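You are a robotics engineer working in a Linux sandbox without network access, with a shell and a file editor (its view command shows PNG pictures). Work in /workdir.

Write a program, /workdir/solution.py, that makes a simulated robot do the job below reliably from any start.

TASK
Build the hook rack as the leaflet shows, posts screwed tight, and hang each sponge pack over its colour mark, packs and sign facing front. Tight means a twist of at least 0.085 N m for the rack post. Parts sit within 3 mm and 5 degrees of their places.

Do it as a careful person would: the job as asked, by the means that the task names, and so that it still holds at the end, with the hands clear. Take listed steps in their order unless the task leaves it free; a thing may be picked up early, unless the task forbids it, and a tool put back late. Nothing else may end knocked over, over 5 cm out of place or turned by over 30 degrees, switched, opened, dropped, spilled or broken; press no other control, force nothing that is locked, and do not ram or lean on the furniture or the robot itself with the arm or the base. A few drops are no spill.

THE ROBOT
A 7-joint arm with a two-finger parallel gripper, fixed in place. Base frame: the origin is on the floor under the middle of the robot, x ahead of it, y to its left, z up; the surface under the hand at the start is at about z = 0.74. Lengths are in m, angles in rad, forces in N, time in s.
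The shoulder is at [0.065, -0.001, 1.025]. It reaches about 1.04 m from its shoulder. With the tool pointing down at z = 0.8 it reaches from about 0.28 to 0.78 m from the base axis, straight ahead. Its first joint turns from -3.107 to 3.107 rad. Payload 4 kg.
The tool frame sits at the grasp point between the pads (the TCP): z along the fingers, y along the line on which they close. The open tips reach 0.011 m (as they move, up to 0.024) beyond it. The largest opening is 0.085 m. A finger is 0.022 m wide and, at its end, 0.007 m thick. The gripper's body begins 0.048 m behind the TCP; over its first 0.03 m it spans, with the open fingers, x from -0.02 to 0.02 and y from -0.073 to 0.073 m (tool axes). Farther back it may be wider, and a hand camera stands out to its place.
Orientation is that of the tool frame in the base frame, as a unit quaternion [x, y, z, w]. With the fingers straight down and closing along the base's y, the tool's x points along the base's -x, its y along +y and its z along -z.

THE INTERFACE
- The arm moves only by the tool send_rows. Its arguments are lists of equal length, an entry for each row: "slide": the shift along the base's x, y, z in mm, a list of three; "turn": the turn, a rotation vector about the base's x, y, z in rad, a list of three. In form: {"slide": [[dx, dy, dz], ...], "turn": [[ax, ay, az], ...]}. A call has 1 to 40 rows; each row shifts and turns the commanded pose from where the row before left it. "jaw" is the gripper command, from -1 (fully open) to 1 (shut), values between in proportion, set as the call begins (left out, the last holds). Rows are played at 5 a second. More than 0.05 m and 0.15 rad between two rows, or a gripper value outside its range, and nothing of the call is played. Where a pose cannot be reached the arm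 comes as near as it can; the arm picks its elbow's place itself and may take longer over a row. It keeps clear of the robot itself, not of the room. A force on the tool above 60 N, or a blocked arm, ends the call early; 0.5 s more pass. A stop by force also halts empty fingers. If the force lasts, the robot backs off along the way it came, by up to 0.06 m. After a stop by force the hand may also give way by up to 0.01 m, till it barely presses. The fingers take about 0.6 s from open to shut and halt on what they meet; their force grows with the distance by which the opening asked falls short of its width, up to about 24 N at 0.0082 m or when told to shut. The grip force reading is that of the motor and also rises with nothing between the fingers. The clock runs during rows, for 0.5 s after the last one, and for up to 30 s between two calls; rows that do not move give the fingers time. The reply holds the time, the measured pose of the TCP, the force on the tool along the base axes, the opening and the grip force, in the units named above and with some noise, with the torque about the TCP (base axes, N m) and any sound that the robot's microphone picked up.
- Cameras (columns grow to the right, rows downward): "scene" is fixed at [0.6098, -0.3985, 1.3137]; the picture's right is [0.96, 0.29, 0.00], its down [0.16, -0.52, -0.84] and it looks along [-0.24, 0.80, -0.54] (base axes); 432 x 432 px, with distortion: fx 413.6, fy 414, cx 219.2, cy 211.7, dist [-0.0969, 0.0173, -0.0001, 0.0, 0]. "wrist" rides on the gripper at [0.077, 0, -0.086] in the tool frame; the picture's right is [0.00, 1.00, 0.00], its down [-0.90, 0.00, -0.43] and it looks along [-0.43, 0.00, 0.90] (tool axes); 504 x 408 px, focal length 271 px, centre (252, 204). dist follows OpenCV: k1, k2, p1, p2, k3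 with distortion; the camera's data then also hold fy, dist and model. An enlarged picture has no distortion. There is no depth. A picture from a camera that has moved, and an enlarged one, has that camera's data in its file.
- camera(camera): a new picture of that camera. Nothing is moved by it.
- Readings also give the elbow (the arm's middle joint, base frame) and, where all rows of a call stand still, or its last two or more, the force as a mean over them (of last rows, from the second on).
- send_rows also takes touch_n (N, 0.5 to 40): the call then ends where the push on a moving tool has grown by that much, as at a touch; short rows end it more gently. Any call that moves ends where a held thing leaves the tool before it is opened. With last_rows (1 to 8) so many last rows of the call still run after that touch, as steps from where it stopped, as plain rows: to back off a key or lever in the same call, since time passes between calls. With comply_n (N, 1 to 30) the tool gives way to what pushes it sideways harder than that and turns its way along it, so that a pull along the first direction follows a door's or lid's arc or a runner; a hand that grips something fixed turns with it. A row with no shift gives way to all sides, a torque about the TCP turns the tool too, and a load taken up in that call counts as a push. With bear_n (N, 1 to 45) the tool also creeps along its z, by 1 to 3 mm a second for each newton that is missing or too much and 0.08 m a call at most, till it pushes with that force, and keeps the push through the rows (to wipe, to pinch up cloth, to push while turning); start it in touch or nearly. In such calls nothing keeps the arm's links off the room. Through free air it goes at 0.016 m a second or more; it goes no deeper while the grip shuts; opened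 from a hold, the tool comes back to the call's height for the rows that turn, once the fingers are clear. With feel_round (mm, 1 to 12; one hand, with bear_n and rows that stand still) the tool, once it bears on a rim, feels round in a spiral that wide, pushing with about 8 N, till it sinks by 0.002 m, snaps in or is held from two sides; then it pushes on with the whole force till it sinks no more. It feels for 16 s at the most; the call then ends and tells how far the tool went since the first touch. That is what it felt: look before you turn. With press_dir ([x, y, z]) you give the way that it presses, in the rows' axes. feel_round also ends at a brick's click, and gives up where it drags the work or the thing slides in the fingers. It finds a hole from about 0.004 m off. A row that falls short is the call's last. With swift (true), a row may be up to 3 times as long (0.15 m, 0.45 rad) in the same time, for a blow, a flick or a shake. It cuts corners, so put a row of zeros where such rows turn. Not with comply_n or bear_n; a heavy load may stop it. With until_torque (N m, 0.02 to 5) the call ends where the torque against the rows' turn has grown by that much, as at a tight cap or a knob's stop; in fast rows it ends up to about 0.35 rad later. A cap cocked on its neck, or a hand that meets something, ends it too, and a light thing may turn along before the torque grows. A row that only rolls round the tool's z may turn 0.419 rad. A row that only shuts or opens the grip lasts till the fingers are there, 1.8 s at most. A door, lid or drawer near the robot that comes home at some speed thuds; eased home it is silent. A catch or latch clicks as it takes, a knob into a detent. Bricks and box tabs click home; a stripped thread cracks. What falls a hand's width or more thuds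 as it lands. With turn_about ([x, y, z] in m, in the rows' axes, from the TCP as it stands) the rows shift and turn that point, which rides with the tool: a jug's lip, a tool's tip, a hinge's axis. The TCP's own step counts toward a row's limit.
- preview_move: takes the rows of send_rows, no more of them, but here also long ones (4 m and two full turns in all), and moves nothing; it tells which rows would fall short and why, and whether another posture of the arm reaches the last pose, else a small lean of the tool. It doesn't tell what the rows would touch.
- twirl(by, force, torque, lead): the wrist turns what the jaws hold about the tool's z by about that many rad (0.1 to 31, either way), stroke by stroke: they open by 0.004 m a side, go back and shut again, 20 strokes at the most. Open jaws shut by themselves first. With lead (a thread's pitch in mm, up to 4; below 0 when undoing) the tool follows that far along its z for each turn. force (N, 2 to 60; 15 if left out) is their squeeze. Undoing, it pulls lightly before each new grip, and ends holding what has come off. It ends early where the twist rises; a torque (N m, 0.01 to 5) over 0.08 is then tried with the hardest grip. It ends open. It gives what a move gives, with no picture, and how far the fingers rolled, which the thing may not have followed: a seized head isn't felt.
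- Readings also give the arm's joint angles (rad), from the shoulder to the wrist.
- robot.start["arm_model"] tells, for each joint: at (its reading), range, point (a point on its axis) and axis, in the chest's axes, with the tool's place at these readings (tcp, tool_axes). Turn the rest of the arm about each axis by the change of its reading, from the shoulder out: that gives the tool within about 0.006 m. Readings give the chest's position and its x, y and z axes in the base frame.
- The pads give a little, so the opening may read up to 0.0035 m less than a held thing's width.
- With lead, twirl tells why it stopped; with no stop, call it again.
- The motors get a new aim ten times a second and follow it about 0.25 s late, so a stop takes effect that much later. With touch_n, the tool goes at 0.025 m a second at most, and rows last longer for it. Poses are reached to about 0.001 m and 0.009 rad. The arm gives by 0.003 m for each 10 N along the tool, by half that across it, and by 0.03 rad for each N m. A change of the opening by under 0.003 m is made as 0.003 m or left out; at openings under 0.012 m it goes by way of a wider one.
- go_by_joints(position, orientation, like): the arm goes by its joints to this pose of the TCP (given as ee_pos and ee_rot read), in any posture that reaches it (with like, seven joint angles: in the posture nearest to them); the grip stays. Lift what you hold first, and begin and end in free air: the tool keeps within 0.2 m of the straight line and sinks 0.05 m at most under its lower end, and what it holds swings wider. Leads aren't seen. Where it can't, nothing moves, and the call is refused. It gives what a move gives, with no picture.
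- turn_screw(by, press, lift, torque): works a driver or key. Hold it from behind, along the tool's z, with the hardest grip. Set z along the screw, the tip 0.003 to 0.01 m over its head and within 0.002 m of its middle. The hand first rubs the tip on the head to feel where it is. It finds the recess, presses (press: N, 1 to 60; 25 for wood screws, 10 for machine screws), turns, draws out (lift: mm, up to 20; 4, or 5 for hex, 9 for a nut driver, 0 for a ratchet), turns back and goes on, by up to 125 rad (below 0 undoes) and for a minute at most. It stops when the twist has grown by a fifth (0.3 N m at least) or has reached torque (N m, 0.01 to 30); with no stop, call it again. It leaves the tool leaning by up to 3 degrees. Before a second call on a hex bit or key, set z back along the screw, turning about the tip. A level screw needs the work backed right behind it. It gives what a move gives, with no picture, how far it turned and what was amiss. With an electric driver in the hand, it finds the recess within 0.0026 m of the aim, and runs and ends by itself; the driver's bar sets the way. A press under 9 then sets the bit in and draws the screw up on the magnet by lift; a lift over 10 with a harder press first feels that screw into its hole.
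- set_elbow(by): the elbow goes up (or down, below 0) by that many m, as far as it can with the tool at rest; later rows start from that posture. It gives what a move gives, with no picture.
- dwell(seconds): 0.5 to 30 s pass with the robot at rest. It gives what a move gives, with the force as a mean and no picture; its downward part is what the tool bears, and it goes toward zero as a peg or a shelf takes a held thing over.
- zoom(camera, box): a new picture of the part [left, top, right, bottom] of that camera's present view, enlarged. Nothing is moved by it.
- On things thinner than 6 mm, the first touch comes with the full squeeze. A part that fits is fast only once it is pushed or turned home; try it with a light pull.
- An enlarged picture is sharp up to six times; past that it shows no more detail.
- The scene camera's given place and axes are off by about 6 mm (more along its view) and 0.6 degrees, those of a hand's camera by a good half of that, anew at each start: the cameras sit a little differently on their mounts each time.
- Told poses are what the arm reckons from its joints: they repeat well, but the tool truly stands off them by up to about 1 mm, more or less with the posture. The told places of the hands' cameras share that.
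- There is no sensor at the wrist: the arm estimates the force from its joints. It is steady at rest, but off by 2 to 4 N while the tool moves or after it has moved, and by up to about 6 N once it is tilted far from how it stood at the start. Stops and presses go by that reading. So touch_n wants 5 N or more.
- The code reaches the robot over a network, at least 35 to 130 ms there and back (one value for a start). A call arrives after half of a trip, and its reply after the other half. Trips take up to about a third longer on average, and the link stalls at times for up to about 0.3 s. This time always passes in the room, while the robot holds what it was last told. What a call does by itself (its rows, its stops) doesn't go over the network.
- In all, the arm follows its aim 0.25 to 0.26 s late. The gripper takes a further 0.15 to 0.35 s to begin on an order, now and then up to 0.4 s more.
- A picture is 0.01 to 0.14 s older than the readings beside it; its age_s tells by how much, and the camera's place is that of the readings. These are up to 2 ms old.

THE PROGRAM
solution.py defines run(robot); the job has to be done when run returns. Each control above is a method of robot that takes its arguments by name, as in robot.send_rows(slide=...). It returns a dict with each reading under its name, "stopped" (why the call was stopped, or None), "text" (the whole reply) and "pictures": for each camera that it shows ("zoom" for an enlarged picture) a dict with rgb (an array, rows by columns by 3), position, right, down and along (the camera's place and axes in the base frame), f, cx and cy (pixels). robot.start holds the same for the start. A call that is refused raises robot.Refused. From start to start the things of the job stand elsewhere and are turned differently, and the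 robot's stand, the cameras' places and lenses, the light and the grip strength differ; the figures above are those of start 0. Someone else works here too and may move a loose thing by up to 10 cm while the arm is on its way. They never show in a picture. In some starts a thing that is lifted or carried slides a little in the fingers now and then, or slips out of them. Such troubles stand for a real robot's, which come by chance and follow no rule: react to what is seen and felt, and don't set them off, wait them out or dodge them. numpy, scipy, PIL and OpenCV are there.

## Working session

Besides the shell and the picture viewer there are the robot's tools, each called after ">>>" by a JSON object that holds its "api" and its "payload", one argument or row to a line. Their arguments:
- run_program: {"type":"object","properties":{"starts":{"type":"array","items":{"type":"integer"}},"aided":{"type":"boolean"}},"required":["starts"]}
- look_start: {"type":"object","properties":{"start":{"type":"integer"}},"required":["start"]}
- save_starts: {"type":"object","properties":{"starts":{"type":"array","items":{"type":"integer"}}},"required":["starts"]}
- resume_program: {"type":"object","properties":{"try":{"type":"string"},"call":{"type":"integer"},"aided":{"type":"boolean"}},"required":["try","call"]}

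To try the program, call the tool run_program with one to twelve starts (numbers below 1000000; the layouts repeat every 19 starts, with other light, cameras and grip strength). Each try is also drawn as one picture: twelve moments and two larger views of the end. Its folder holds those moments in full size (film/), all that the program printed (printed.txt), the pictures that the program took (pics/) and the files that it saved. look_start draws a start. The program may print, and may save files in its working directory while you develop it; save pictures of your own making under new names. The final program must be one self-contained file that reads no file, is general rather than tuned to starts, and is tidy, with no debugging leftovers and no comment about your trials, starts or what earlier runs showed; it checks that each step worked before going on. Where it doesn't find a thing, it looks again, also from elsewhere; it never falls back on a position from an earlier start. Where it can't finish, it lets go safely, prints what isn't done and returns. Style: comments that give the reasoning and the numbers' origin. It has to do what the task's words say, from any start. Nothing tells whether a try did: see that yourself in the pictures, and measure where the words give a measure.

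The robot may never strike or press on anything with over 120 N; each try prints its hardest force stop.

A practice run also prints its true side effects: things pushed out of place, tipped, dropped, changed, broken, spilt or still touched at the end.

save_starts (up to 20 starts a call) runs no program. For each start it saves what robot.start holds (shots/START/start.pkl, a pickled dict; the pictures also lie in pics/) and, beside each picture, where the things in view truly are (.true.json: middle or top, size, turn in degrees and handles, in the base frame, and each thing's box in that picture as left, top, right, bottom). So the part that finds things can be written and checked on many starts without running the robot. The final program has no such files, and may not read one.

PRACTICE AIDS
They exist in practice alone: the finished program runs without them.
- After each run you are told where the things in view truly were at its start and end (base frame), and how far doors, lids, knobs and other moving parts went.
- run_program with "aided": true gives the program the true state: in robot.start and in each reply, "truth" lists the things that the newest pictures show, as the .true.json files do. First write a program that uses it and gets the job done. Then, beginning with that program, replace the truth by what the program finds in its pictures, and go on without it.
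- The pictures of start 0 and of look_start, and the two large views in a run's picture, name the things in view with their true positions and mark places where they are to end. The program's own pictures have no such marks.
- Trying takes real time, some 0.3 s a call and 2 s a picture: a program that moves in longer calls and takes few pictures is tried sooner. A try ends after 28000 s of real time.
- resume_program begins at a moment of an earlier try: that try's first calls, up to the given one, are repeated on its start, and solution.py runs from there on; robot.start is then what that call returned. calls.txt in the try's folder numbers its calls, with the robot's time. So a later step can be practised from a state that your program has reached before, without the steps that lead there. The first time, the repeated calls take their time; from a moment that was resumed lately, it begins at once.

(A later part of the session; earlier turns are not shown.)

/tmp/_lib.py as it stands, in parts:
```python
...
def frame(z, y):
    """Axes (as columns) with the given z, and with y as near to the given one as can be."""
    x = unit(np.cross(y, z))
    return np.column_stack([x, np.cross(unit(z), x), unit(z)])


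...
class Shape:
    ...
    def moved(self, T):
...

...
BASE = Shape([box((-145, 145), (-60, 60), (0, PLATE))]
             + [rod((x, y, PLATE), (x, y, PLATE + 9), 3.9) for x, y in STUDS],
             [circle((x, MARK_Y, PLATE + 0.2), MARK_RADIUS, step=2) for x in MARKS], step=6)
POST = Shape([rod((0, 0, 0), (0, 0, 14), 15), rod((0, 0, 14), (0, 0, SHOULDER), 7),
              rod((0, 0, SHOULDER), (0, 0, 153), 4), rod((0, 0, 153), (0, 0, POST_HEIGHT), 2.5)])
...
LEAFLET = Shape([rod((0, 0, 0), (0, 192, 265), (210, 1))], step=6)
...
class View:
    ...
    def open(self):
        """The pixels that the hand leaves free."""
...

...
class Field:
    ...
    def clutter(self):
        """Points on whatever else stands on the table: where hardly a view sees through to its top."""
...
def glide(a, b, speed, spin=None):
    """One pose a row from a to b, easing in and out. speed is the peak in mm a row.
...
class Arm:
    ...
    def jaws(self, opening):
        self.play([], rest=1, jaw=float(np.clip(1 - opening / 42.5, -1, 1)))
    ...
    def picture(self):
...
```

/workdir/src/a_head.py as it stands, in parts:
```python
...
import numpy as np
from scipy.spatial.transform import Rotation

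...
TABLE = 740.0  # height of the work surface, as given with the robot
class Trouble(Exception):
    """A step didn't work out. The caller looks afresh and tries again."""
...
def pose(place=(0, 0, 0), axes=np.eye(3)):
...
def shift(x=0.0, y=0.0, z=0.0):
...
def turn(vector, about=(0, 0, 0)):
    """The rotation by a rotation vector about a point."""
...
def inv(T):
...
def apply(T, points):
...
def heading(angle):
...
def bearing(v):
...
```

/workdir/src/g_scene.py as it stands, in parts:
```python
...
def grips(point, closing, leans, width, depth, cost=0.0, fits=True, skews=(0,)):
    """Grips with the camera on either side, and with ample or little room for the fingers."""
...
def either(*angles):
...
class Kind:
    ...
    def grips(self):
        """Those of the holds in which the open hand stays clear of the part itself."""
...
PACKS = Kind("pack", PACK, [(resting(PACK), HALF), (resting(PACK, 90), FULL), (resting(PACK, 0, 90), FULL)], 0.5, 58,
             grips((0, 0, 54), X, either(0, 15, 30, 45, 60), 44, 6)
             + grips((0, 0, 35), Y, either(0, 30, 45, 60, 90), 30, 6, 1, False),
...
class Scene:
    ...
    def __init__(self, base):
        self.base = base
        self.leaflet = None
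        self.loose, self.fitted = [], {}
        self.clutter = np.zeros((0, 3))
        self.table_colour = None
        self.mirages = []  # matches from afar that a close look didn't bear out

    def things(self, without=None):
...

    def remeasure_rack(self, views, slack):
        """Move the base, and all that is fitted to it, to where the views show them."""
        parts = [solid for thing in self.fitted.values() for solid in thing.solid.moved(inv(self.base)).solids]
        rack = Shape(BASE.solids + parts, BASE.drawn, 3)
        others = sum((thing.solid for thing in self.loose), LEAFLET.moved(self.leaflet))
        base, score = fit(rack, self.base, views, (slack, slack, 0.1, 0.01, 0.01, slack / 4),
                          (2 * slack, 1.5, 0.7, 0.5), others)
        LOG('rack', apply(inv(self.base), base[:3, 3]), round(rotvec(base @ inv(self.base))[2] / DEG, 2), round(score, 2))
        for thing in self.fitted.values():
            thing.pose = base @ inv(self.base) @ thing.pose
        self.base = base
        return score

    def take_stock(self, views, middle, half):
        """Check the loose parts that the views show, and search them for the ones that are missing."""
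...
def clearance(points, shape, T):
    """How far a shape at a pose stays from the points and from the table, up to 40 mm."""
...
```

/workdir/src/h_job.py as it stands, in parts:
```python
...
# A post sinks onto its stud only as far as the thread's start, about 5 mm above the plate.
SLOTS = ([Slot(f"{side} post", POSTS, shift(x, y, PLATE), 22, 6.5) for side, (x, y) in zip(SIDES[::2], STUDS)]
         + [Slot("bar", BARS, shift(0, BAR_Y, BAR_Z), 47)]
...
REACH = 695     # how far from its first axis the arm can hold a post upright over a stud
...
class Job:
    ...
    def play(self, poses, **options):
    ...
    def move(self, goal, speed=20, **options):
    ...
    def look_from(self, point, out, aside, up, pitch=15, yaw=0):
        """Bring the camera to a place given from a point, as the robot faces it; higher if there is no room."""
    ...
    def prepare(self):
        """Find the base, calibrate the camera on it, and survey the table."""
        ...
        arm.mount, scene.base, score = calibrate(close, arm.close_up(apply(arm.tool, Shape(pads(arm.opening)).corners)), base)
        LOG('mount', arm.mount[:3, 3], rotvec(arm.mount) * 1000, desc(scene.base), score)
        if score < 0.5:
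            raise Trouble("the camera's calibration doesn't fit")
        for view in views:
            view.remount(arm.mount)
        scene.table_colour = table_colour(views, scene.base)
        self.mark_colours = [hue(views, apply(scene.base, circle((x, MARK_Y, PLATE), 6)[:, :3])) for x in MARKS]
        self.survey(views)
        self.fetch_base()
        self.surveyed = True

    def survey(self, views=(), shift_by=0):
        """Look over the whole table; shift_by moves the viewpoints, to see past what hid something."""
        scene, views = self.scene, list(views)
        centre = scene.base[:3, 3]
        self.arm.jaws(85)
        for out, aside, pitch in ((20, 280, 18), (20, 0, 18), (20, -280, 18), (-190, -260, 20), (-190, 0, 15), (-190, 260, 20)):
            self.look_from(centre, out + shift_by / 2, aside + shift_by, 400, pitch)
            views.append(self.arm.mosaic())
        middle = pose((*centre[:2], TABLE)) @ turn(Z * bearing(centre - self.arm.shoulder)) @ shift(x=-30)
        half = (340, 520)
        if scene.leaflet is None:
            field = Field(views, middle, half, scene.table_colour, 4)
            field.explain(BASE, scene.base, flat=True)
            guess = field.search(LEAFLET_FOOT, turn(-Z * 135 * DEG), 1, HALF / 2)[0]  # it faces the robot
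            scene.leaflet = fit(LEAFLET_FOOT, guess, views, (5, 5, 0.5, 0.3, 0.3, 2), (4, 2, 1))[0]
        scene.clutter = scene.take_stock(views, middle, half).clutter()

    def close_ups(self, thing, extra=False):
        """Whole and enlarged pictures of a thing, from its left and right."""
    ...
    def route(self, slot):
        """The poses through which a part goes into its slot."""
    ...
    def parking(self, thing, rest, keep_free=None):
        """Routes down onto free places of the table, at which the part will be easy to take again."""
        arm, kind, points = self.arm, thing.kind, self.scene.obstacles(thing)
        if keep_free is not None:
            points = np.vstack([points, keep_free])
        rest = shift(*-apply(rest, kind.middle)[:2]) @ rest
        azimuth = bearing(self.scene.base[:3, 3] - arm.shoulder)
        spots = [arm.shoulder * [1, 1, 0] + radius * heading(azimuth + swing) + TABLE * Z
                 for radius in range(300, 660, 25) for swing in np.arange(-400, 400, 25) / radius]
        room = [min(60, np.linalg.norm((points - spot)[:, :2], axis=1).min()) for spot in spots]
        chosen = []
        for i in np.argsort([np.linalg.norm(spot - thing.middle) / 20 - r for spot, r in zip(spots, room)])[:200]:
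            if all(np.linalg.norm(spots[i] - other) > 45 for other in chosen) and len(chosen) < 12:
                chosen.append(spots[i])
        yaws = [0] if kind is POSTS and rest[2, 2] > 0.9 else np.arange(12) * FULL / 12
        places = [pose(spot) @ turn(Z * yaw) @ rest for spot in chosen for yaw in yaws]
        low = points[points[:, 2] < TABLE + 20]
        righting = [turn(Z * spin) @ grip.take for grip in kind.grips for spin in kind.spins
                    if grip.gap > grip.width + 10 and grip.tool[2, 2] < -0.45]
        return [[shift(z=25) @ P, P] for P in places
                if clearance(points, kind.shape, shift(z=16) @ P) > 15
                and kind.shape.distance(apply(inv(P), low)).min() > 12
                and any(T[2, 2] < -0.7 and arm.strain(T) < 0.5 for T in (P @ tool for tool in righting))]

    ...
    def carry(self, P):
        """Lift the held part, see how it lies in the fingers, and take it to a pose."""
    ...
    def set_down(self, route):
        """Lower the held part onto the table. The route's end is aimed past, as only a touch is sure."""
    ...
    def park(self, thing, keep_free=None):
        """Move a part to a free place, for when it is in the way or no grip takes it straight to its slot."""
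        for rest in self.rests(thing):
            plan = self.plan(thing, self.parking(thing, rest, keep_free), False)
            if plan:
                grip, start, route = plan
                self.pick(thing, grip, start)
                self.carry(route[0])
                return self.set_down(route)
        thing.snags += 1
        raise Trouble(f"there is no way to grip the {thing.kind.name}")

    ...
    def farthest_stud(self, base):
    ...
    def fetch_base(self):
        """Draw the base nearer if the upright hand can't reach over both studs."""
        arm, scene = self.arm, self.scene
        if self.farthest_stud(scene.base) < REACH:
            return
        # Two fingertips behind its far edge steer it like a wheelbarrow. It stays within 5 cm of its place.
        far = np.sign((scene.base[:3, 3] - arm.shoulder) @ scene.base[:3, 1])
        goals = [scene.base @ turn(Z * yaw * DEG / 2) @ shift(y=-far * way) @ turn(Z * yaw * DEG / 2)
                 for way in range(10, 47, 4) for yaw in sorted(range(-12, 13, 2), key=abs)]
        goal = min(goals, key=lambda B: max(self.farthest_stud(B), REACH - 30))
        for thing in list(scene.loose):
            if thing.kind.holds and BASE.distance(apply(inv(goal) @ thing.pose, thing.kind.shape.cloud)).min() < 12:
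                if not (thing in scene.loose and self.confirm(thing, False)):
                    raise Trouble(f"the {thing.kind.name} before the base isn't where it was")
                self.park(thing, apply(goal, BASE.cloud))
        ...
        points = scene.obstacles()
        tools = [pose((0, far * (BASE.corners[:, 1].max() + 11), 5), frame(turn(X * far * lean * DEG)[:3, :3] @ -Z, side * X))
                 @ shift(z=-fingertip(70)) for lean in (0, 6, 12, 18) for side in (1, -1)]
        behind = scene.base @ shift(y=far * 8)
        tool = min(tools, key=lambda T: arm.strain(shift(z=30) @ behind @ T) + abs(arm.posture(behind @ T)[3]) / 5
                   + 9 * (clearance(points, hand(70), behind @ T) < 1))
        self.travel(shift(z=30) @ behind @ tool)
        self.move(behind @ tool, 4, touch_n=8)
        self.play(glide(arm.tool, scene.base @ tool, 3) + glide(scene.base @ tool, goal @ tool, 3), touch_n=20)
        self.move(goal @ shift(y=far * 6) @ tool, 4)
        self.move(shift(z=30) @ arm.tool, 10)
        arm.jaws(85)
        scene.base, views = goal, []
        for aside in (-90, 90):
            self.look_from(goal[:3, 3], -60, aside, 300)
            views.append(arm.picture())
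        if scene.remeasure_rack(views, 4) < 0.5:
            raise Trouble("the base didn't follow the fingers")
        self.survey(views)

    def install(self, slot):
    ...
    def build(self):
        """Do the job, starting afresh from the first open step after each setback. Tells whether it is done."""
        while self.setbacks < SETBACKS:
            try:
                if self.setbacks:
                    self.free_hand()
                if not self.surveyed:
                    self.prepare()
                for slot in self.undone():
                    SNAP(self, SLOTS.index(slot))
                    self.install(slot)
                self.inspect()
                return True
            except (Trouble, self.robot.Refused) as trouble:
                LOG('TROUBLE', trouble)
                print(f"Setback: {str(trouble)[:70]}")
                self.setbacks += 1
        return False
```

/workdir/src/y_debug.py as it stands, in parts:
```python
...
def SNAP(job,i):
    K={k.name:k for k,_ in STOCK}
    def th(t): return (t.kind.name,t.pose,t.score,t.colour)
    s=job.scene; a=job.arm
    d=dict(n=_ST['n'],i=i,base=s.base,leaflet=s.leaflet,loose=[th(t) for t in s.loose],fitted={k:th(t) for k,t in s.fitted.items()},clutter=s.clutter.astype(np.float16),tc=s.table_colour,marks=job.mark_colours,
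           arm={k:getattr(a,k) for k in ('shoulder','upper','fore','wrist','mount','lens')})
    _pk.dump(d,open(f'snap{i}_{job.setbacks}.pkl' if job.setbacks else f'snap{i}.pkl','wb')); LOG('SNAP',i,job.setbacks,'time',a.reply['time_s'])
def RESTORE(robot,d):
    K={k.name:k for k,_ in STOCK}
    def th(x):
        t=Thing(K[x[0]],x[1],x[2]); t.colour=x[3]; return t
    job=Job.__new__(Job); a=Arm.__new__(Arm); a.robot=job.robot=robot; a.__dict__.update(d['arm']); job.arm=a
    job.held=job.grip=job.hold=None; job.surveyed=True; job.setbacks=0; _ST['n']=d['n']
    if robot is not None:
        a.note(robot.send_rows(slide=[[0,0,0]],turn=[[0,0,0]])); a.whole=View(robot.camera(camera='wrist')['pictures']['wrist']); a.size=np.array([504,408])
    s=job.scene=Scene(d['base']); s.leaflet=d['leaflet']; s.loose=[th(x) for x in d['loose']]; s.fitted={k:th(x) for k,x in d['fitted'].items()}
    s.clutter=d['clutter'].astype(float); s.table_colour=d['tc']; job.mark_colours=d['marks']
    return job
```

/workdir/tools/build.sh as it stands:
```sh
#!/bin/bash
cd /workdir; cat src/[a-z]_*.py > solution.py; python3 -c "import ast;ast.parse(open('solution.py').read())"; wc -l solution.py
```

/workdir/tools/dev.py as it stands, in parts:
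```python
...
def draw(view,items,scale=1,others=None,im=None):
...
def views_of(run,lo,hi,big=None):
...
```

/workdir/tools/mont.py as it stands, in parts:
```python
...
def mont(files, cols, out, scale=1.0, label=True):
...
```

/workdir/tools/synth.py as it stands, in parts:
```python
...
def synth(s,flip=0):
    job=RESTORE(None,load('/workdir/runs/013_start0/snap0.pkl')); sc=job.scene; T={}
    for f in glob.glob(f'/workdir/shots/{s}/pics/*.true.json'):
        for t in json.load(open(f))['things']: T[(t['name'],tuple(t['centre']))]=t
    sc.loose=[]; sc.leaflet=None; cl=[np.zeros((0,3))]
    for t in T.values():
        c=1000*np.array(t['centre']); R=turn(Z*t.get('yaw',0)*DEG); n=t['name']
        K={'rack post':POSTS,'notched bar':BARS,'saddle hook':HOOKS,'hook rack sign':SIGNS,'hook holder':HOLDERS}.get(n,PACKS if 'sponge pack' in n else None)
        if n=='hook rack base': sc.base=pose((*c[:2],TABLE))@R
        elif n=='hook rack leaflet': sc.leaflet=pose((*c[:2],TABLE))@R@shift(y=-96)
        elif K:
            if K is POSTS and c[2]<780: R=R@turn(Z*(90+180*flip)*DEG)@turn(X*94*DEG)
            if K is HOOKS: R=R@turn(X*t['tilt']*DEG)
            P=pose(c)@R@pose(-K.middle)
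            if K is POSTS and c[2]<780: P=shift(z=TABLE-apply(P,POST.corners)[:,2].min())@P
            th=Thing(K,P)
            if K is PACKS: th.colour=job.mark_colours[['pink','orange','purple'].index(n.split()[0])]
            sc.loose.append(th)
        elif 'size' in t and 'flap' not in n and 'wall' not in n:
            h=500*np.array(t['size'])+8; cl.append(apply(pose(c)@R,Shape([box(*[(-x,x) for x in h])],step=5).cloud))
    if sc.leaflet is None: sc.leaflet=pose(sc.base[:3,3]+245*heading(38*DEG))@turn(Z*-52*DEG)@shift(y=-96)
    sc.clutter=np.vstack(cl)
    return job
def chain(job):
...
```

```bash
cd /workdir && python3 - <<'P'
def sub(f,a,b,n=1):
    s=open(f).read(); assert s.count(a)>=1,(f,a); open(f,'w').write(s.replace(a,b,n))
sub('src/g_scene.py','grips((0, 0, 54), X, either(0, 15, 30, 45, 60), 44, 6)','grips((0, 0, 54), X, either(0, 5, 10, 15, 30, 45, 60), 44, 6)')
sub('src/a_head.py','from scipy.spatial.transform import Rotation','from scipy.spatial import ConvexHull\nfrom scipy.spatial.transform import Rotation')
sub('src/g_scene.py','''        self.table_colour = None
''','''        self.table_colour = None
        self.ground = np.zeros((0, 2))  # points under things that were surely seen to stand on the table
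''')
sub('src/g_scene.py','''    def remeasure_rack(self''','''    def note_ground(self):
        standing = [thing.solid for thing in self.loose if thing.score > 1.2 * thing.kind.sure]
        corners = np.vstack([s.corners for s in [*standing, BASE.moved(self.base), LEAFLET.moved(self.leaflet)]])
        self.ground = np.vstack([self.ground, corners[corners[:, 2] < TABLE + 6, :2]])

    def on_table(self, points):
        """Which points are surely over the table: those between the things that stand on it."""
        sides = ConvexHull(self.ground).equations
        return (points[..., :2] @ sides[:, :2].T + sides[:, 2]).max(-1) < 0

    def remeasure_rack(self''')
sub('src/h_job.py','''        scene.clutter = scene.take_stock(views, middle, half).clutter()
''','''        scene.clutter = scene.take_stock(views, middle, half).clutter()
        scene.note_ground()
''')
sub('src/h_job.py','''        spots = [arm.shoulder * [1, 1, 0] + radius * heading(azimuth + swing) + TABLE * Z
                 for radius in range(300, 660, 25) for swing in np.arange(-400, 400, 25) / radius]
''','''        spots = np.array([arm.shoulder * [1, 1, 0] + radius * heading(azimuth + swing) + TABLE * Z
                          for radius in range(300, 660, 25) for swing in np.arange(-400, 400, 25) / radius])
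        spots = spots[self.scene.on_table(spots)]
''')
sub('src/h_job.py','''                if clearance(points, kind.shape, shift(z=16) @ P) > 15
''','''                if self.scene.on_table(apply(P, kind.shape.corners)).all()
                and clearance(points, kind.shape, shift(z=16) @ P) > 15
''')
sub('src/h_job.py','''                self.carry(route[0])
                return self.set_down(route)
''','''                self.carry(route[0])
                thing.score = 1.0  # the first choice among its like from now on
                return self.set_down(route)
''')
sub('src/h_job.py','22, 6.5) for side','22, 7.5) for side')
sub('src/h_job.py','''        self.survey(views)
        self.fetch_base()
        self.surveyed = True
''','''        self.survey(views)
        self.surveyed = True
''')
sub('src/h_job.py','''        """Draw the base nearer if the upright hand can't reach over both studs."""
        arm, scene = self.arm, self.scene
        if self.farthest_stud(scene.base) < REACH:
            return
        # Two fingertips behind its far edge steer it like a wheelbarrow. It stays within 5 cm of its place.
''','''        """Draw the base nearer, by as little as lets the upright hand reach over both studs with ease."""
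        arm, scene = self.arm, self.scene
        # Two fingertips behind its far edge steer it like a wheelbarrow.
''')
sub('src/h_job.py','''        self.play(glide(arm.tool, scene.base @ tool, 3) + glide(scene.base @ tool, goal @ tool, 3), touch_n=20)
        self.move(goal @ shift(y=far * 6) @ tool, 4)
        self.move(shift(z=30) @ arm.tool, 10)
        arm.jaws(85)
        scene.base, views = goal, []
        for aside in (-90, 90):
            self.look_from(goal[:3, 3], -60, aside, 300)
            views.append(arm.picture())
        if scene.remeasure_rack(views, 4) < 0.5:
            raise Trouble("the base didn't follow the fingers")
        self.survey(views)
''','''        # It takes up to 20 N to slide the base.
        arm.play(glide(arm.tool, scene.base @ tool, 3) + glide(scene.base @ tool, goal @ tool, 3), touch_n=36)
        pushed = arm.tool @ inv(tool)
        scene.base, self.surveyed = pose((*pushed[:2, 3], scene.base[2, 3])) @ turn(Z * bearing(pushed[:3, 0])), False
        self.move(pushed @ shift(y=far * 6) @ tool, 4)
        self.move(shift(z=30) @ arm.tool, 10)
        arm.jaws(85)
        views = []
        for aside in (-90, 90):
            self.look_from(scene.base[:3, 3], -60, aside, 300)
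            views.append(arm.picture())
        if scene.remeasure_rack(views, 6) < 0.5:
            raise Trouble("the base didn't follow the fingers")
        self.survey(views)
        self.surveyed = True
        if self.farthest_stud(scene.base) > REACH:
            raise Trouble("the base is still too far away")
''')
sub('src/h_job.py','''                    self.prepare()
                for slot''','''                    self.prepare()
                if not self.scene.fitted and self.farthest_stud(self.scene.base) > REACH:
                    self.fetch_base()
                for slot''')
sub('src/y_debug.py',"marks=job.mark_colours,","marks=job.mark_colours,ground=s.ground,")
sub('src/y_debug.py',"job.mark_colours=d['marks']\n","job.mark_colours=d['marks']\n    if 'ground' in d: s.ground=d['ground']\n    else: s.note_ground()\n")
sub('tools/synth.py',"    sc.clutter=np.vstack(cl)\n","    sc.clutter=np.vstack(cl); sc.ground=np.zeros((0,2)); sc.note_ground()\n")
P
(python3 tools/synth.py 1 6 8 11 12 13 101 106 > /tmp/s1.txt 2>&1 &) ; python3 tools/synth.py 108 111 112 113 10 5 3 17 18 2>&1; sleep 20; cat /tmp/s1.txt
```

```text
108 [667, 643] -48 XFAIL u0 0 0 0 0 0 5 0 0 (5s)
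111 [656, 659] -43 u0 lu0 0 0 0 0 0 5 0 0 (4s)
112 [620, 624] -51 u0 u0 0 0 0 0 0 10 0 0 (4s)
113 [617, 622] -52 u0 u0 0 0 0 0 0 5 0 0 (5s)
10 [523, 550] 117 0 u0 0 0 0 0 0 0 0 0 (3s)
5 [688, 633] -55 u0 0 0s 15 0 0 0 10 10 0 (2s)
3 [587, 584] -48 0 0 15 0 0 0t 0 0 0 0 (0s)
17 [607, 658] -35 u0 u0 0 0 0 XFAIL 0 0 0 0 (4s)
18 [648, 650] -47 0 u0 0 0t 0 0 0 0 0 0 (3s)
1 [559, 544] 126 0 lu0 0 0 0 0 0 0 0 0 (3s)
6 [567, 614] -46 lu0 lu0 0 0 0 0 0 0 0 0 (5s)
8 [667, 643] -48 u0 lu0 0 0 0 0 0 5 0 0 (5s)
11 [656, 659] -43 lu0 u0 0 0 0 0 0 5 0 0 (5s)
12 [620, 624] -51 u0 lu0 0 0 0 0 0 10 0 0 (6s)
13 [617, 622] -52 u0 lu0 0 0 0 0 0 5 0 0 (5s)
101 [559, 544] 126 0 u0 0 0 0 0 0 0 0 0 (3s)
106 [567, 614] -46 u0 u0 0 0 0 0 0 0 0 0 (4s)
```

```bash
cd /workdir && bash tools/build.sh
```

```text
1728 solution.py
```

>>> {"api": "run_program", "payload": {
  "starts": [0,3,14],
  "aided": true
}}

```text
start 0: the program ran to its end; ended at 555 s after 356 calls; force stops 0; side effects: none; picture: runs/015_start0/film.png
truly, at the start (base frame, m): hook rack base middle [0.454, 0.356, 0.751], turned -54.0 degrees; notched bar middle [0.325, 0.207, 0.749], turned -48.0 degrees; saddle hook middle [0.518, 0.135, 0.771], turned -49.0 degrees; saddle hook middle [0.547, 0.101, 0.771], turned -49.0 degrees; saddle hook middle [0.576, 0.067, 0.771], turned -49.0 degrees; pink sponge pack middle [0.285, 0.487, 0.785], turned -48.0 degrees; orange sponge pack middle [0.426, 0.595, 0.785], turned -80.0 degrees; purple sponge pack middle [0.184, 0.34, 0.785], turned -29.0 degrees; hook rack sign middle [0.375, 0.274, 0.766], turned -41.0 degrees; rack post middle [0.63, 0.217, 0.75], turned -93.0 degrees; rack post middle [0.666, 0.153, 0.818], turned 148.0 degrees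; face powder box middle [0.039, 0.52, 0.752], turned -45.0 degrees; address label middle [0.214, 0.653, 0.815], turned -45.0 degrees; mascara box middle [0.106, 0.601, 0.751], turned -45.0 degrees; label feeder middle [0.259, 0.697, 0.777], turned -45.0 degrees; brown carton right bottom flap middle [-0.048, 0.638, 0.744], turned to -0.0 degrees (shut 90.0, open 0.0)
truly, at the end (base frame, m): hook rack base middle [0.455, 0.356, 0.751], turned -54.0 degrees; notched bar middle [0.325, 0.207, 0.749], turned -48.0 degrees; saddle hook middle [0.518, 0.135, 0.771], turned -49.0 degrees; saddle hook middle [0.547, 0.101, 0.771], turned -49.0 degrees; saddle hook middle [0.576, 0.067, 0.771], turned -49.0 degrees; pink sponge pack middle [0.285, 0.487, 0.785], turned -48.0 degrees; orange sponge pack middle [0.426, 0.595, 0.785], turned -80.0 degrees; purple sponge pack middle [0.184, 0.34, 0.785], turned -29.0 degrees; hook rack sign middle [0.375, 0.274, 0.766], turned -41.0 degrees; rack post middle [0.459, 0.466, 0.757], turned -17.0 degrees; rack post middle [0.409, 0.478, 0.831], turned 14.0 degrees; label feeder middle [0.259, 0.697, 0.777], turned -45.0 degrees; mascara box middle [0.106, 0.601, 0.751], turned -45.0 degrees; face powder box middle [0.039, 0.52, 0.752], turned -45.0 degrees; hook rack leaflet middle [0.675, 0.471, 0.873], turned -51.0 degrees; brown carton right top flap middle [0.062, 0.748, 0.744], turned to -0.0 degrees (shut 90.0, open 0.0)
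truly, parts that move: brown carton right bottom flap turns from 90 (shut) to 0 (open) degrees: -0 at the start, -0 to -0 on the way, -0 at the end; brown carton right top flap turns from 90 (shut) to 0 (open) degrees: -0 at the start, -0 to -0 on the way, -0 at the end; brown carton back bottom flap turns from 90 (shut) to 0 (open) degrees: 0 at the start, 0 to 0 on the way, 0 at the end; brown carton right wall turns from 90 (shut) to 0 (open) degrees: 2 at the start, 2 to 2 on the way, 2 at the end; brown carton back top flap turns from 90 (shut) to 0 (open) degrees: 0 at the start, 0 to 0 on the way, 0 at the end
Setback: the arm stopped: stopped in row 31: the held thing left the tool; the 
Setback: no post is to be found
Setback: there is no way to grip the post
Setback: there is no way to grip the post
('NOT DONE', 'right post')

start 3: the program ran to its end; ended at 966 s after 588 calls; force stops 0; side effects: none; picture: runs/015_start3/film.png
truly, at the start (base frame, m): hook rack base middle [0.455, 0.364, 0.751], turned -48.0 degrees; notched bar middle [0.318, 0.21, 0.749], turned -36.0 degrees; saddle hook middle [0.46, 0.072, 0.771], turned -53.0 degrees; saddle hook middle [0.487, 0.037, 0.771], turned -53.0 degrees; saddle hook middle [0.523, -0.012, 0.761], turned 7.0 degrees; pink sponge pack middle [0.2, 0.439, 0.785], turned -20.0 degrees; orange sponge pack middle [0.239, 0.5, 0.785], turned -76.0 degrees; purple sponge pack middle [0.171, 0.368, 0.785], turned 155.0 degrees; hook rack sign middle [0.372, 0.295, 0.766], turned -41.0 degrees; rack post middle [0.584, 0.18, 0.818], turned 130.0 degrees; rack post middle [0.674, 0.171, 0.818], turned 110.0 degrees; hook holder middle [0.504, 0.05, 0.76], turned -53.0 degrees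; wrapped soap middle [0.626, -0.074, 0.765], turned -45.0 degrees; lip balm middle [0.679, -0.021, 0.773], turned -45.0 degrees; face cream jar middle [0.73, 0.03, 0.762], turned -45.0 degrees; roll-on perfume middle [0.778, 0.078, 0.78], turned -45.0 degrees
truly, at the end (base frame, m): hook rack base middle [0.455, 0.363, 0.751], turned -48.0 degrees; notched bar middle [0.481, 0.386, 0.882], turned 132.0 degrees; saddle hook middle [0.46, 0.367, 0.876], turned -48.0 degrees; saddle hook middle [0.413, 0.419, 0.876], turned -48.0 degrees; saddle hook middle [0.507, 0.315, 0.876], turned -48.0 degrees; pink sponge pack middle [0.412, 0.418, 0.838], turned -48.0 degrees; orange sponge pack middle [0.459, 0.366, 0.838], turned -50.0 degrees; purple sponge pack middle [0.171, 0.368, 0.785], turned 155.0 degrees; hook rack sign middle [0.372, 0.295, 0.766], turned -41.0 degrees; rack post middle [0.565, 0.294, 0.831], turned 142.0 degrees; rack post middle [0.398, 0.48, 0.831], turned 156.0 degrees; hook rack leaflet middle [0.652, 0.481, 0.873], turned -55.0 degrees; hook holder middle [0.504, 0.05, 0.76], turned -53.0 degrees; address label middle [0.214, 0.653, 0.815], turned -45.0 degrees; label feeder middle [0.259, 0.697, 0.777], turned -45.0 degrees
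truly, parts that move: brown carton back top flap turns from 90 (shut) to 0 (open) degrees: 0 at the start, 0 to 0 on the way, 0 at the end; brown carton right top flap turns from 90 (shut) to 0 (open) degrees: -0 at the start, -0 to -0 on the way, -0 at the end; brown carton back bottom flap turns from 90 (shut) to 0 (open) degrees: 0 at the start, 0 to 0 on the way, 0 at the end; brown carton right bottom flap turns from 90 (shut) to 0 (open) degrees: -0 at the start, -0 to -0 on the way, -0 at the end; brown carton back wall turns from 90 (shut) to 0 (open) degrees: 178 at the start, 178 to 178 on the way, 178 at the end; brown carton right wall turns from 90 (shut) to 0 (open) degrees: 2 at the start, 2 to 2 on the way, 2 at the end
Setback: the middle pack isn't in its place
Setback: no pack is to be found
Setback: no pack is to be found
Setback: no pack is to be found
('NOT DONE', 'middle pack')

start 14: the program ran to its end; ended at 1273 s after 663 calls; force stops 0; side effects: none; picture: runs/015_start14/film.png
truly, at the start (base frame, m): hook rack base middle [0.626, 0.375, 0.751], turned -44.0 degrees; notched bar middle [0.534, 0.127, 0.749], turned -43.0 degrees; saddle hook middle [0.662, 0.13, 0.771], turned -55.0 degrees; saddle hook middle [0.688, 0.094, 0.771], turned -55.0 degrees; saddle hook middle [0.714, 0.057, 0.771], turned -55.0 degrees; pink sponge pack middle [0.411, 0.284, 0.785], turned -47.0 degrees; orange sponge pack middle [0.45, 0.471, 0.785], turned 70.0 degrees; purple sponge pack middle [0.29, 0.433, 0.785], turned -35.0 degrees; hook rack sign middle [0.464, 0.319, 0.766], turned 139.0 degrees; rack post middle [0.811, 0.274, 0.818], turned 167.0 degrees; rack post middle [0.774, 0.189, 0.818], turned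 119.0 degrees; hook holder middle [0.706, 0.106, 0.76], turned -55.0 degrees; wrapped soap middle [0.767, -0.074, 0.765], turned -45.0 degrees
truly, at the end (base frame, m): hook rack base middle [0.589, 0.342, 0.751], turned -53.0 degrees; notched bar middle [0.617, 0.363, 0.882], turned 127.0 degrees; saddle hook middle [0.636, 0.289, 0.875], turned -53.0 degrees; saddle hook middle [0.552, 0.402, 0.875], turned -53.0 degrees; saddle hook middle [0.594, 0.346, 0.875], turned -53.0 degrees; pink sponge pack middle [0.551, 0.401, 0.837], turned -53.0 degrees; orange sponge pack middle [0.592, 0.344, 0.837], turned -54.0 degrees; purple sponge pack middle [0.634, 0.288, 0.837], turned -54.0 degrees; hook rack sign middle [0.616, 0.362, 0.917], turned -53.0 degrees; rack post middle [0.692, 0.263, 0.831], turned -144.0 degrees; rack post middle [0.543, 0.463, 0.831], turned -24.0 degrees; hook rack leaflet middle [0.758, 0.571, 0.873], turned -40.0 degrees; address label middle [0.356, 0.653, 0.815], turned -45.0 degrees; label feeder middle [0.4, 0.697, 0.777], turned -45.0 degrees; hook holder middle [0.706, 0.107, 0.76], turned -56.0 degrees; mascara box middle [0.247, 0.601, 0.751], turned -45.0 degrees
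truly, parts that move: brown carton right wall turns from 90 (shut) to 0 (open) degrees: 2 at the start, 2 to 2 on the way, 2 at the end; brown carton right bottom flap turns from 90 (shut) to 0 (open) degrees: -0 at the start, -0 to -0 on the way, -0 at the end; brown carton back bottom flap turns from 90 (shut) to 0 (open) degrees: 0 at the start, 0 to 0 on the way, 0 at the end; brown carton back top flap turns from 90 (shut) to 0 (open) degrees: 0 at the start, 0 to 0 on the way, 0 at the end; brown carton right top flap turns from 90 (shut) to 0 (open) degrees: -0 at the start, -0 to -0 on the way, -0 at the end
Setback: the base didn't follow the fingers
Setback: the middle pack isn't in its place
Setback: the left pack isn't in its place
Setback: no pack is to be found
('NOT DONE', 'left pack')
```

```bash
cd /workdir; grep -E "CHECK|TROUBLE|SNAP" runs/015_start14/log.txt | cut -c1-150; echo; awk '/SNAP 6 0/{f=1} f' runs/015_start3/log.txt | cut -c1-190 | head -50
```

```text
[76] TROUBLE the base didn't follow the fingers
[196] SNAP 0 1 time 309.7
[249] CHECK left post [-0.28  0.12  1.22] [0.18 0.04 0.49] 1.2 0.64 531.9
[249] SNAP 1 1 time 531.9
[302] CHECK right post [0.12 0.1  1.08] [ 0.19  0.03 -0.74] 1.1 0.61 738.8
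[302] SNAP 2 1 time 738.8
[332] CHECK bar [-0.22  0.04  0.58] [ 0.25  0.02 -0.04] 0.6 0.67 794.7
[332] SNAP 3 1 time 794.7
[361] CHECK left hook [-0.35 -0.56  0.01] [ 3.1   0.46 -0.08] 1.6 0.71 843.8
[361] SNAP 4 1 time 843.8
[390] CHECK middle hook [-0.03 -0.59  0.  ] [ 3.19 -0.04 -0.14] 1.6 0.7 892.9
[390] SNAP 5 1 time 892.9
[419] CHECK right hook [ 0.3  -0.63 -0.35] [ 3.3  -0.34 -0.19] 2.0 0.72 938.8
[419] SNAP 6 1 time 938.8
[448] CHECK left pack [ 0.13  2.64 -0.53] [0.81 0.06 0.27] 2.1 0.7 983.8
[448] SNAP 7 1 time 983.8
[478] CHECK middle pack [ 0.21  3.17 -1.63] [ 1.07 -0.1   0.48] 2.9 0.71 1040.3
[478] TROUBLE the middle pack isn't in its place
[479] SNAP 7 2 time 1044.2
[506] CHECK middle pack [ 1.12  2.82 -1.93] [ 1.44 -0.78 -0.17] 2.6 0.7 1076.7
[506] SNAP 8 2 time 1076.7
[535] CHECK right pack [ 0.14  2.65 -1.47] [ 1.29  0.01 -0.75] 2.2 0.7 1123.0
[535] SNAP 9 2 time 1123.0
[564] CHECK sign [ 0.03 -0.98  2.11] [-1.12  0.31  0.08] 2.2 0.57 1170.8
[570] CHECK sign [-0.27 -0.37 -0.39] [-1.05  0.78  0.33] 0.4 0.56 1178.6
[570] CHECK right pack [ 0.15  2.25 -1.03] [ 0.93 -0.14 -0.35] 1.8 0.65 1178.6
[570] CHECK middle pack [ 0.23  1.99 -1.43] [ 0.99 -0.03 -0.04] 1.9 0.63 1178.6
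[570] CHECK left pack [ 0.19  2.92 -1.83] [1.12 0.11 0.15] 2.8 0.62 1178.6
[570] TROUBLE the left pack isn't in its place
[571] SNAP 6 3 time 1183.4
[663] TROUBLE no pack is to be found
[663] SNAP 99 4 time 1272.2

[240] SNAP 6 0 time 613.9
[246] close pack [200.1 437.7 740.2] yaw 159.9 z[-0.  0.  1.] 0.69 [ 0.27 -0.24  0.09]
[255] close pack [199.7 437.7 739.7] yaw 159.9 z[0. 0. 1.] 0.67 [-0.27  0.06 -0.47]
[255] plan pack True 0.04 (44, 60, array([ 0.,  0., -1.]), array([470.05,  -0.  ,   0.71,  -0.04]), array([563.2 ,  -0.  ,   1.01,  -0.14]))
[258] hover 15 [199.8 437.9 739.6] yaw -20.1 z[0. 0. 1.] 0.7
[260] hover 0 [199.6 437.7 739.6] yaw -20.1 z[0. 0. 1.] 0.67
[262] closed 43.2 12.8 [-1.4 -1.3  0.2]
[264] hold [-1.2   0.13  1.92] [-0.08  0.83  0.02] 0.75
[266] hold [-0.79  0.09  1.79] [-0.07  0.81 -0.04] 0.75
[267] rack [ 0.27 -0.04 -0.06] -0.07 0.72
[269] hold [-1.06  0.27  2.32] [-0.1   0.93  0.04] 0.69
[269] short 0.61 0.3 [-1.8 -0.2 -0.3]
[278] rack [-0.12 -0.02  0.11] 0.1 0.65
[278] CHECK left pack [-0.05  2.72 -0.51] [ 0.65  0.17 -0.34] 2.3 0.69 663.3
[278] SNAP 7 0 time 663.3
[284] close pack [238.3 498.3 739.8] yaw 104.0 z[0. 0. 1.] 0.75 [ 0.03  0.16 -0.03]
[284] plan pack True 0.2 (44, 60, array([ 0.,  0., -1.]), array([537.91,  -0.  ,   0.85,  -0.98]), array([558.11,  -0.  ,   1.  ,  -0.01]))
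[287] hover 15 [238.1 498.5 739.7] yaw -76.5 z[0. 0. 1.] 0.67
[289] hover 0 [237.9 498.6 739.5] yaw -76.5 z[0. 0. 1.] 0.68
[291] closed 43.2 12.8 [ 0.9 -0.2 -0.8]
[293] hold [-1.72 -0.06  2.05] [-0.01  1.05 -0.14] 0.76
[295] hold [-2.17  0.24  2.07] [ 0.01  1.11 -0.16] 0.75
[296] rack [-0.49  0.09 -0.13] -0.11 0.7
[298] hold [-2.21  0.11  2.27] [-0.14  1.09 -0.16] 0.71
[298] short 0.77 0.8 [-1.4  0.   0.4]
[307] rack [ 0.47 -0.17 -0.13] 0.09 0.65
[307] CHECK middle pack [ 0.48  3.06 -1.19] [ 0.56 -0.32 -1.52] 2.9 0.73 706.7
[307] TROUBLE the middle pack isn't in its place
[308] SNAP 7 1 time 710.2
[314] close pack [458.1 365.  792.3] yaw -49.6 z[-0.01 -0.    1.  ] 0.71 [ 0.1   0.01 -0.18]
[323] close pack [458.1 365.  791.9] yaw -49.6 z[-0.01  0.    1.  ] 0.68 [-0.07  0.14 -0.34]
[332] close pack [458.  365.  792.1] yaw -49.6 z[-0.01  0.    1.  ] 0.69 [0.   0.   0.15]
[341] close pack [458.  365.3 792.1] yaw -49.6 z[-0.01  0.    1.  ] 0.71 [-0.04  0.19  0.05]
[369] elbow 1.2 [0.208, -0.229, -1.121, 2.033, -0.019, 0.922, -0.595] [0.377, -0.166, -1.031, 2.033, 0.087, 0.923, -0.721] [0. 0. 0.]
[373] stock sign371,294,766:0.76 pack170,367,785:0.73 holder503,49,759:0.71 pack458,365,837:0.74
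[375] elbow 1.1 [0.332, 0.368, -0.867, 1.916, 0.545, 0.799, -0.737] [0.435, 0.326, -0.717, 1.92, 0.45, 0.768, -0.651] [-0.1  0.   0.1]
[379] elbow 1.3 [-0.099, 0.339, -0.752, 1.913, 0.284, 0.733, -0.04] [0.054, 0.297, -0.543, 1.916, 0.152, 0.717, 0.084] [0.  0.  0.2]
[384] close pack [458.  365.2 792.2] yaw -49.6 z[-0.01  0.    1.  ] 0.7 [ 0.04  0.14 -0.03]
[393] close pack [458.2 365.2 792.1] yaw -49.8 z[-0.01  0.    1.  ] 0.66 [ 0.15  0.03 -0.12]
[402] close pack [458.  365.1 792.3] yaw -49.6 z[-0.01  0.    1.  ] 0.7 [-0.07 -0.18  0.19]
[402] TROUBLE no pack is to be found
[403] SNAP 7 2 time 796.5
[409] close pack [458.1 365.  792.7] yaw -49.6 z[-0.01 -0.    1.  ] 0.73 [-0.03 -0.14  0.43]
[418] close pack [458.  365.2 792.1] yaw -49.6 z[-0.01  0.    1.  ] 0.7 [-0.08  0.29 -0.62]
[427] close pack [457.9 365.1 791.8] yaw -49.6 z[-0.01  0.    1.  ] 0.69 [-0.04 -0.12 -0.23]
[436] close pack [458.  365.1 792.2] yaw -49.6 z[-0.01  0.    1.  ] 0.69 [ 0.12 -0.04  0.39]
[467] stock sign371,294,766:0.72 pack170,366,785:0.70 holder503,49,759:0.73 pack457,366,838:0.70
[476] close pack [458.  365.3 792.1] yaw -49.5 z[-0.01  0.    1.  ] 0.68 [ 0.35 -0.24 -0.47]
[485] close pack [457.9 365.3 792.3] yaw -49.5 z[-0.01  0.    1.  ] 0.67 [-0.19  0.03  0.26]
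[494] close pack [458.  365.  792.2] yaw -49.6 z[-0.01  0.    1.  ] 0.69 [ 0.1  -0.3  -0.19]
```

View /workdir/runs/015_start14/film.png

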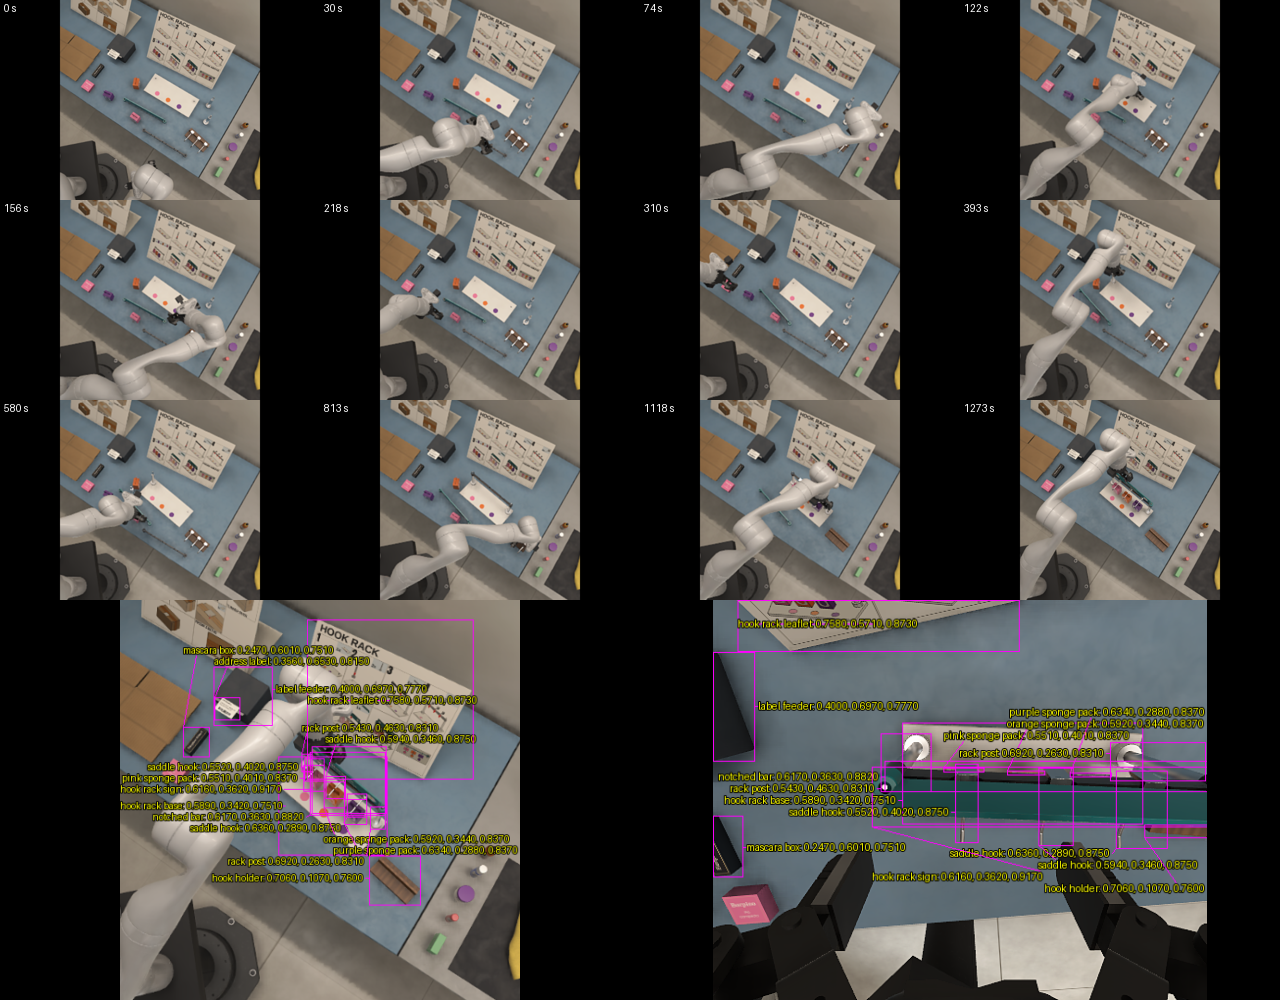

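```bash
cd /workdir && ls runs/015_start14 | grep -v '^v0' | head -30; ls runs/015_start14/film | head -30; ls runs/015_start14/pics | tail -3; awk '/SNAP 1 0/{f=1} f' runs/015_start0/log.txt | cut -c1-170 | grep -v elbow | head -40; head -12 runs/015_start14/log.txt | cut -c1-200
```

```text
calls.txt
film
film.png
log.txt
pics
printed.txt
snap0_1.pkl
snap1_1.pkl
snap2_1.pkl
snap3_1.pkl
snap4_1.pkl
snap5_1.pkl
snap6_1.pkl
snap6_3.pkl
snap7_1.pkl
snap7_2.pkl
snap8_2.pkl
snap99_4.pkl
snap9_2.pkl
solution.py
00_0s.png
01_30s.png
02_74s.png
03_122s.png
04_156s.png
05_218s.png
06_310s.png
07_393s.png
08_580s.png
09_813s.png
10_1118s.png
11_1273s.png
710_wrist.png
711_zoom.json
711_zoom.png
[88] SNAP 1 0 time 259.2
[94] close post [630.8 295.5 754.3] yaw -2.4 z[-0.04 -1.   -0.07] 0.31 [-0.01 -1.02 -1.34]
[94] stock sign375,274,764:0.67 bar325,208,747:0.63 pack427,596,784:0.72 pack184,341,784:0.62 pack285,488,783:0.60 holder564,116,759:0.69 hook547,102,769:0.56 hook577,68,
[103] close post [633.7 295.8 755. ] yaw -3.2 z[-0.05 -0.99 -0.1 ] 0.45 [ -0.68 -13.68  -2.12]
[103] plan post True inf None
[103] plan post False 4.48 (14, 30, array([ 0.  , -0.97, -0.26]), array([568.88,  -0.51,   0.75,  -1.48]), array([630.12,  -1.29,   1.46,   2.44]))
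[106] hover 15 [634.9 295.9 754.9] yaw -3.4 z[-0.06 -0.99 -0.1 ] 0.37
[108] hover 0 [634.8 296.1 755. ] yaw -2.8 z[-0.04 -0.99 -0.1 ] 0.5
[110] closed 14.1 23.3 [ 0.   1.  -0.9]
[112] hold [ 0.07 -0.12 -0.27] [ 0.01  0.9  -0.08] 0.54
[113] stopped [519.3 419.7 856.1] [-0.8 -0.7 -2.6] 0.0 stopped in row 31: the held thing left the tool; the commanded pose is now the measured on None
[113] TROUBLE the arm stopped: stopped in row 31: the held thing left the tool; the commanded pose is now the measured one
[115] SNAP 1 1 time 307.4
[122] close post [516.9 420.7 740.3] yaw -0.1 z[ 0.02 -0.    1.  ] 0.03 [-0.82  0.67  0.3 ]
[122] stock sign375,274,764:0.75 bar325,206,746:0.63 pack427,596,784:0.72 pack184,341,784:0.62 pack285,488,783:0.60 holder564,116,759:0.69 hook547,102,769:0.56 hook577,68
[131] close post [432.9 392.9 756.7] yaw 160.4 z[ 0.34  0.94 -0.06] 0.3 [-0.56 -0.19  1.73]
[131] stock sign374,273,763:0.74 bar325,206,746:0.63 pack427,596,784:0.72 pack184,341,784:0.62 pack285,487,783:0.64 holder564,116,759:0.69 hook547,102,769:0.56 hook577,68
[162] stock sign375,275,765:0.68 bar326,208,747:0.62 pack426,596,783:0.74 pack184,341,784:0.64 pack285,488,784:0.61 holder564,116,759:0.65 hook548,103,769:0.52 hook577,68
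[194] stock sign375,275,765:0.67 bar326,208,748:0.66 pack426,596,784:0.71 pack184,341,784:0.56 pack286,488,784:0.54 holder564,116,759:0.64 hook548,102,768:0.55 hook577,68
[226] stock sign375,275,765:0.67 bar326,208,748:0.64 pack426,596,784:0.69 pack184,342,784:0.68 pack285,488,784:0.68 holder564,116,759:0.60 hook548,103,769:0.47 hook577,68
[236] close post [152.9 732.2 753.3] yaw -46.7 z[-0.72 -0.68 -0.07] 0.12 [ 0.4   1.43 -2.65]
[236] stock sign375,275,765:0.67 bar326,208,748:0.64 pack426,596,784:0.69 pack184,342,784:0.68 pack285,488,784:0.68 holder564,116,759:0.60 hook548,103,769:0.47 hook577,68
[268] stock sign375,275,764:0.67 bar326,208,747:0.64 pack427,596,784:0.75 pack184,341,783:0.62 pack285,488,784:0.60 holder564,116,759:0.64 hook548,102,768:0.53 hook577,68
[301] stock sign375,275,764:0.69 bar325,208,747:0.66 pack426,596,784:0.71 pack183,341,783:0.62 pack285,488,783:0.56 holder564,116,758:0.65 hook548,102,768:0.51 hook577,68
[310] close post [519.8 -81.9 758.4] yaw 131.9 z[ 0.74  0.66 -0.1 ] 0.11 [0.48 1.3  0.22]
[310] stock sign375,275,764:0.69 bar325,208,747:0.66 pack426,596,784:0.71 pack183,341,783:0.62 pack285,488,783:0.56 holder563,116,758:0.64 hook547,102,770:0.62 hook576,68
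[310] TROUBLE no post is to be found
[311] SNAP 1 2 time 504.1
[343] stock sign375,275,765:0.68 bar325,208,748:0.64 pack426,595,784:0.68 pack183,341,784:0.68 pack285,488,784:0.70 holder564,116,759:0.63 hook548,102,769:0.48 hook577,68
[349] close post [431.  394.6 762. ] yaw 158.7 z[ 0.36  0.93 -0.1 ] 0.45 [ 0.41 -0.52  2.17]
[349] plan post True inf None
[349] plan post False inf None
[349] plan post False inf None
[349] TROUBLE there is no way to grip the post
[350] SNAP 1 3 time 550.7
[356] close post [431.2 394.6 762.2] yaw 158.9 z[ 0.35  0.93 -0.11] 0.45 [-0.    0.1  -0.02]
[356] plan post True inf None
[356] plan post False inf None
[356] plan post False inf None
[356] TROUBLE there is no way to grip the post
[21] elbow 1.9 [-0.089, 1.044, -0.723, 0.789, 0.003, 1.478, 1.628] [0.054, 0.97, -0.23, 0.791, -0.407, 1.527, 1.813] [0.  0.1 0.2]
[31] elbow 1.7 [1.272, 1.035, 0.827, 0.805, -0.075, 1.497, -1.583] [1.155, 0.976, 0.433, 0.796, 0.25, 1.51, -1.738] [ 0.3 -0.4  0.4]
[34] mount [-3.57  0.69 -0.03] [2.97 3.57 1.27] [626.2 375.8 739.9] yaw -44.2 z[ 0. -0.  1.] 0.8478156921741283
[65] stock sign464,320,766:0.76 bar534,128,748:0.74 pack450,472,785:0.71 pack411,285,785:0.68 pack290,434,785:0.65 post774,189,819:0.68 post811,275,818:0.63 holder706,107,760:0.60 hook688,95,770:0.56 
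[76] rack [ 3.21  6.51 -0.03] 1.4 0.15
[76] TROUBLE the base didn't follow the fingers
[101] mount [-3.65  0.86  0.07] [3.15 3.87 1.5 ] [608.9 358.9 740. ] yaw -49.0 z[ 0. -0.  1.] 0.8449202064554355
[132] stock sign464,320,765:0.74 bar534,128,749:0.73 pack411,285,785:0.72 pack450,472,785:0.71 pack290,434,785:0.68 post774,189,819:0.71 post811,275,819:0.64 holder706,107,760:0.62 hook688,95,770:0.55
[138] close sign [464.2 319.9 740.4] yaw 139.1 z[-0. -0.  1.] 0.71 [-0.18 -0.36  0.77]
[138] plan sign False 0.51 (4, 20, array([ 0.,  0., -1.]), array([529.64,   0.  ,   0.79,  -1.31]), array([517.15,   0.  ,   0.76,   1.24]))
[141] hover 15 [464.5 320.3 740.4] yaw 139.1 z[-0. -0.  1.] 0.72
[143] hover 0 [464.4 320.1 740.4] yaw 139.0 z[-0. -0.  1.] 0.7
```

```bash
cd /workdir && cat > /tmp/t4.py <<'P'
exec(open('/workdir/tools/dev.py').read())
def P(o,z): return pose(o,frame(np.array(z,float),Z))
ims=[]
for lo,hi,T in ((89,94,P((630.8,295.5,754.3),(-.04,-1,-.07))),(123,131,P((432.9,392.9,756.7),(.34,.94,-.06))),(344,349,P((431,394.6,762),(.36,.93,-.1)))):
    V=[v for v in views_of('015_start0',lo,hi) if v.focal>300]
    print([(v.n,round(v.focal)) for v in V])
    ims+=[draw(v,[(POST,T)]) for v in V[:2]]
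mont(ims,3,'/workdir/view/a.png',1)
P
python3 /tmp/t4.py
```

```text
[(91, 640), (94, 544)]
[(125, 537), (128, 529), (131, 627)]
[(346, 532), (349, 532)]
```

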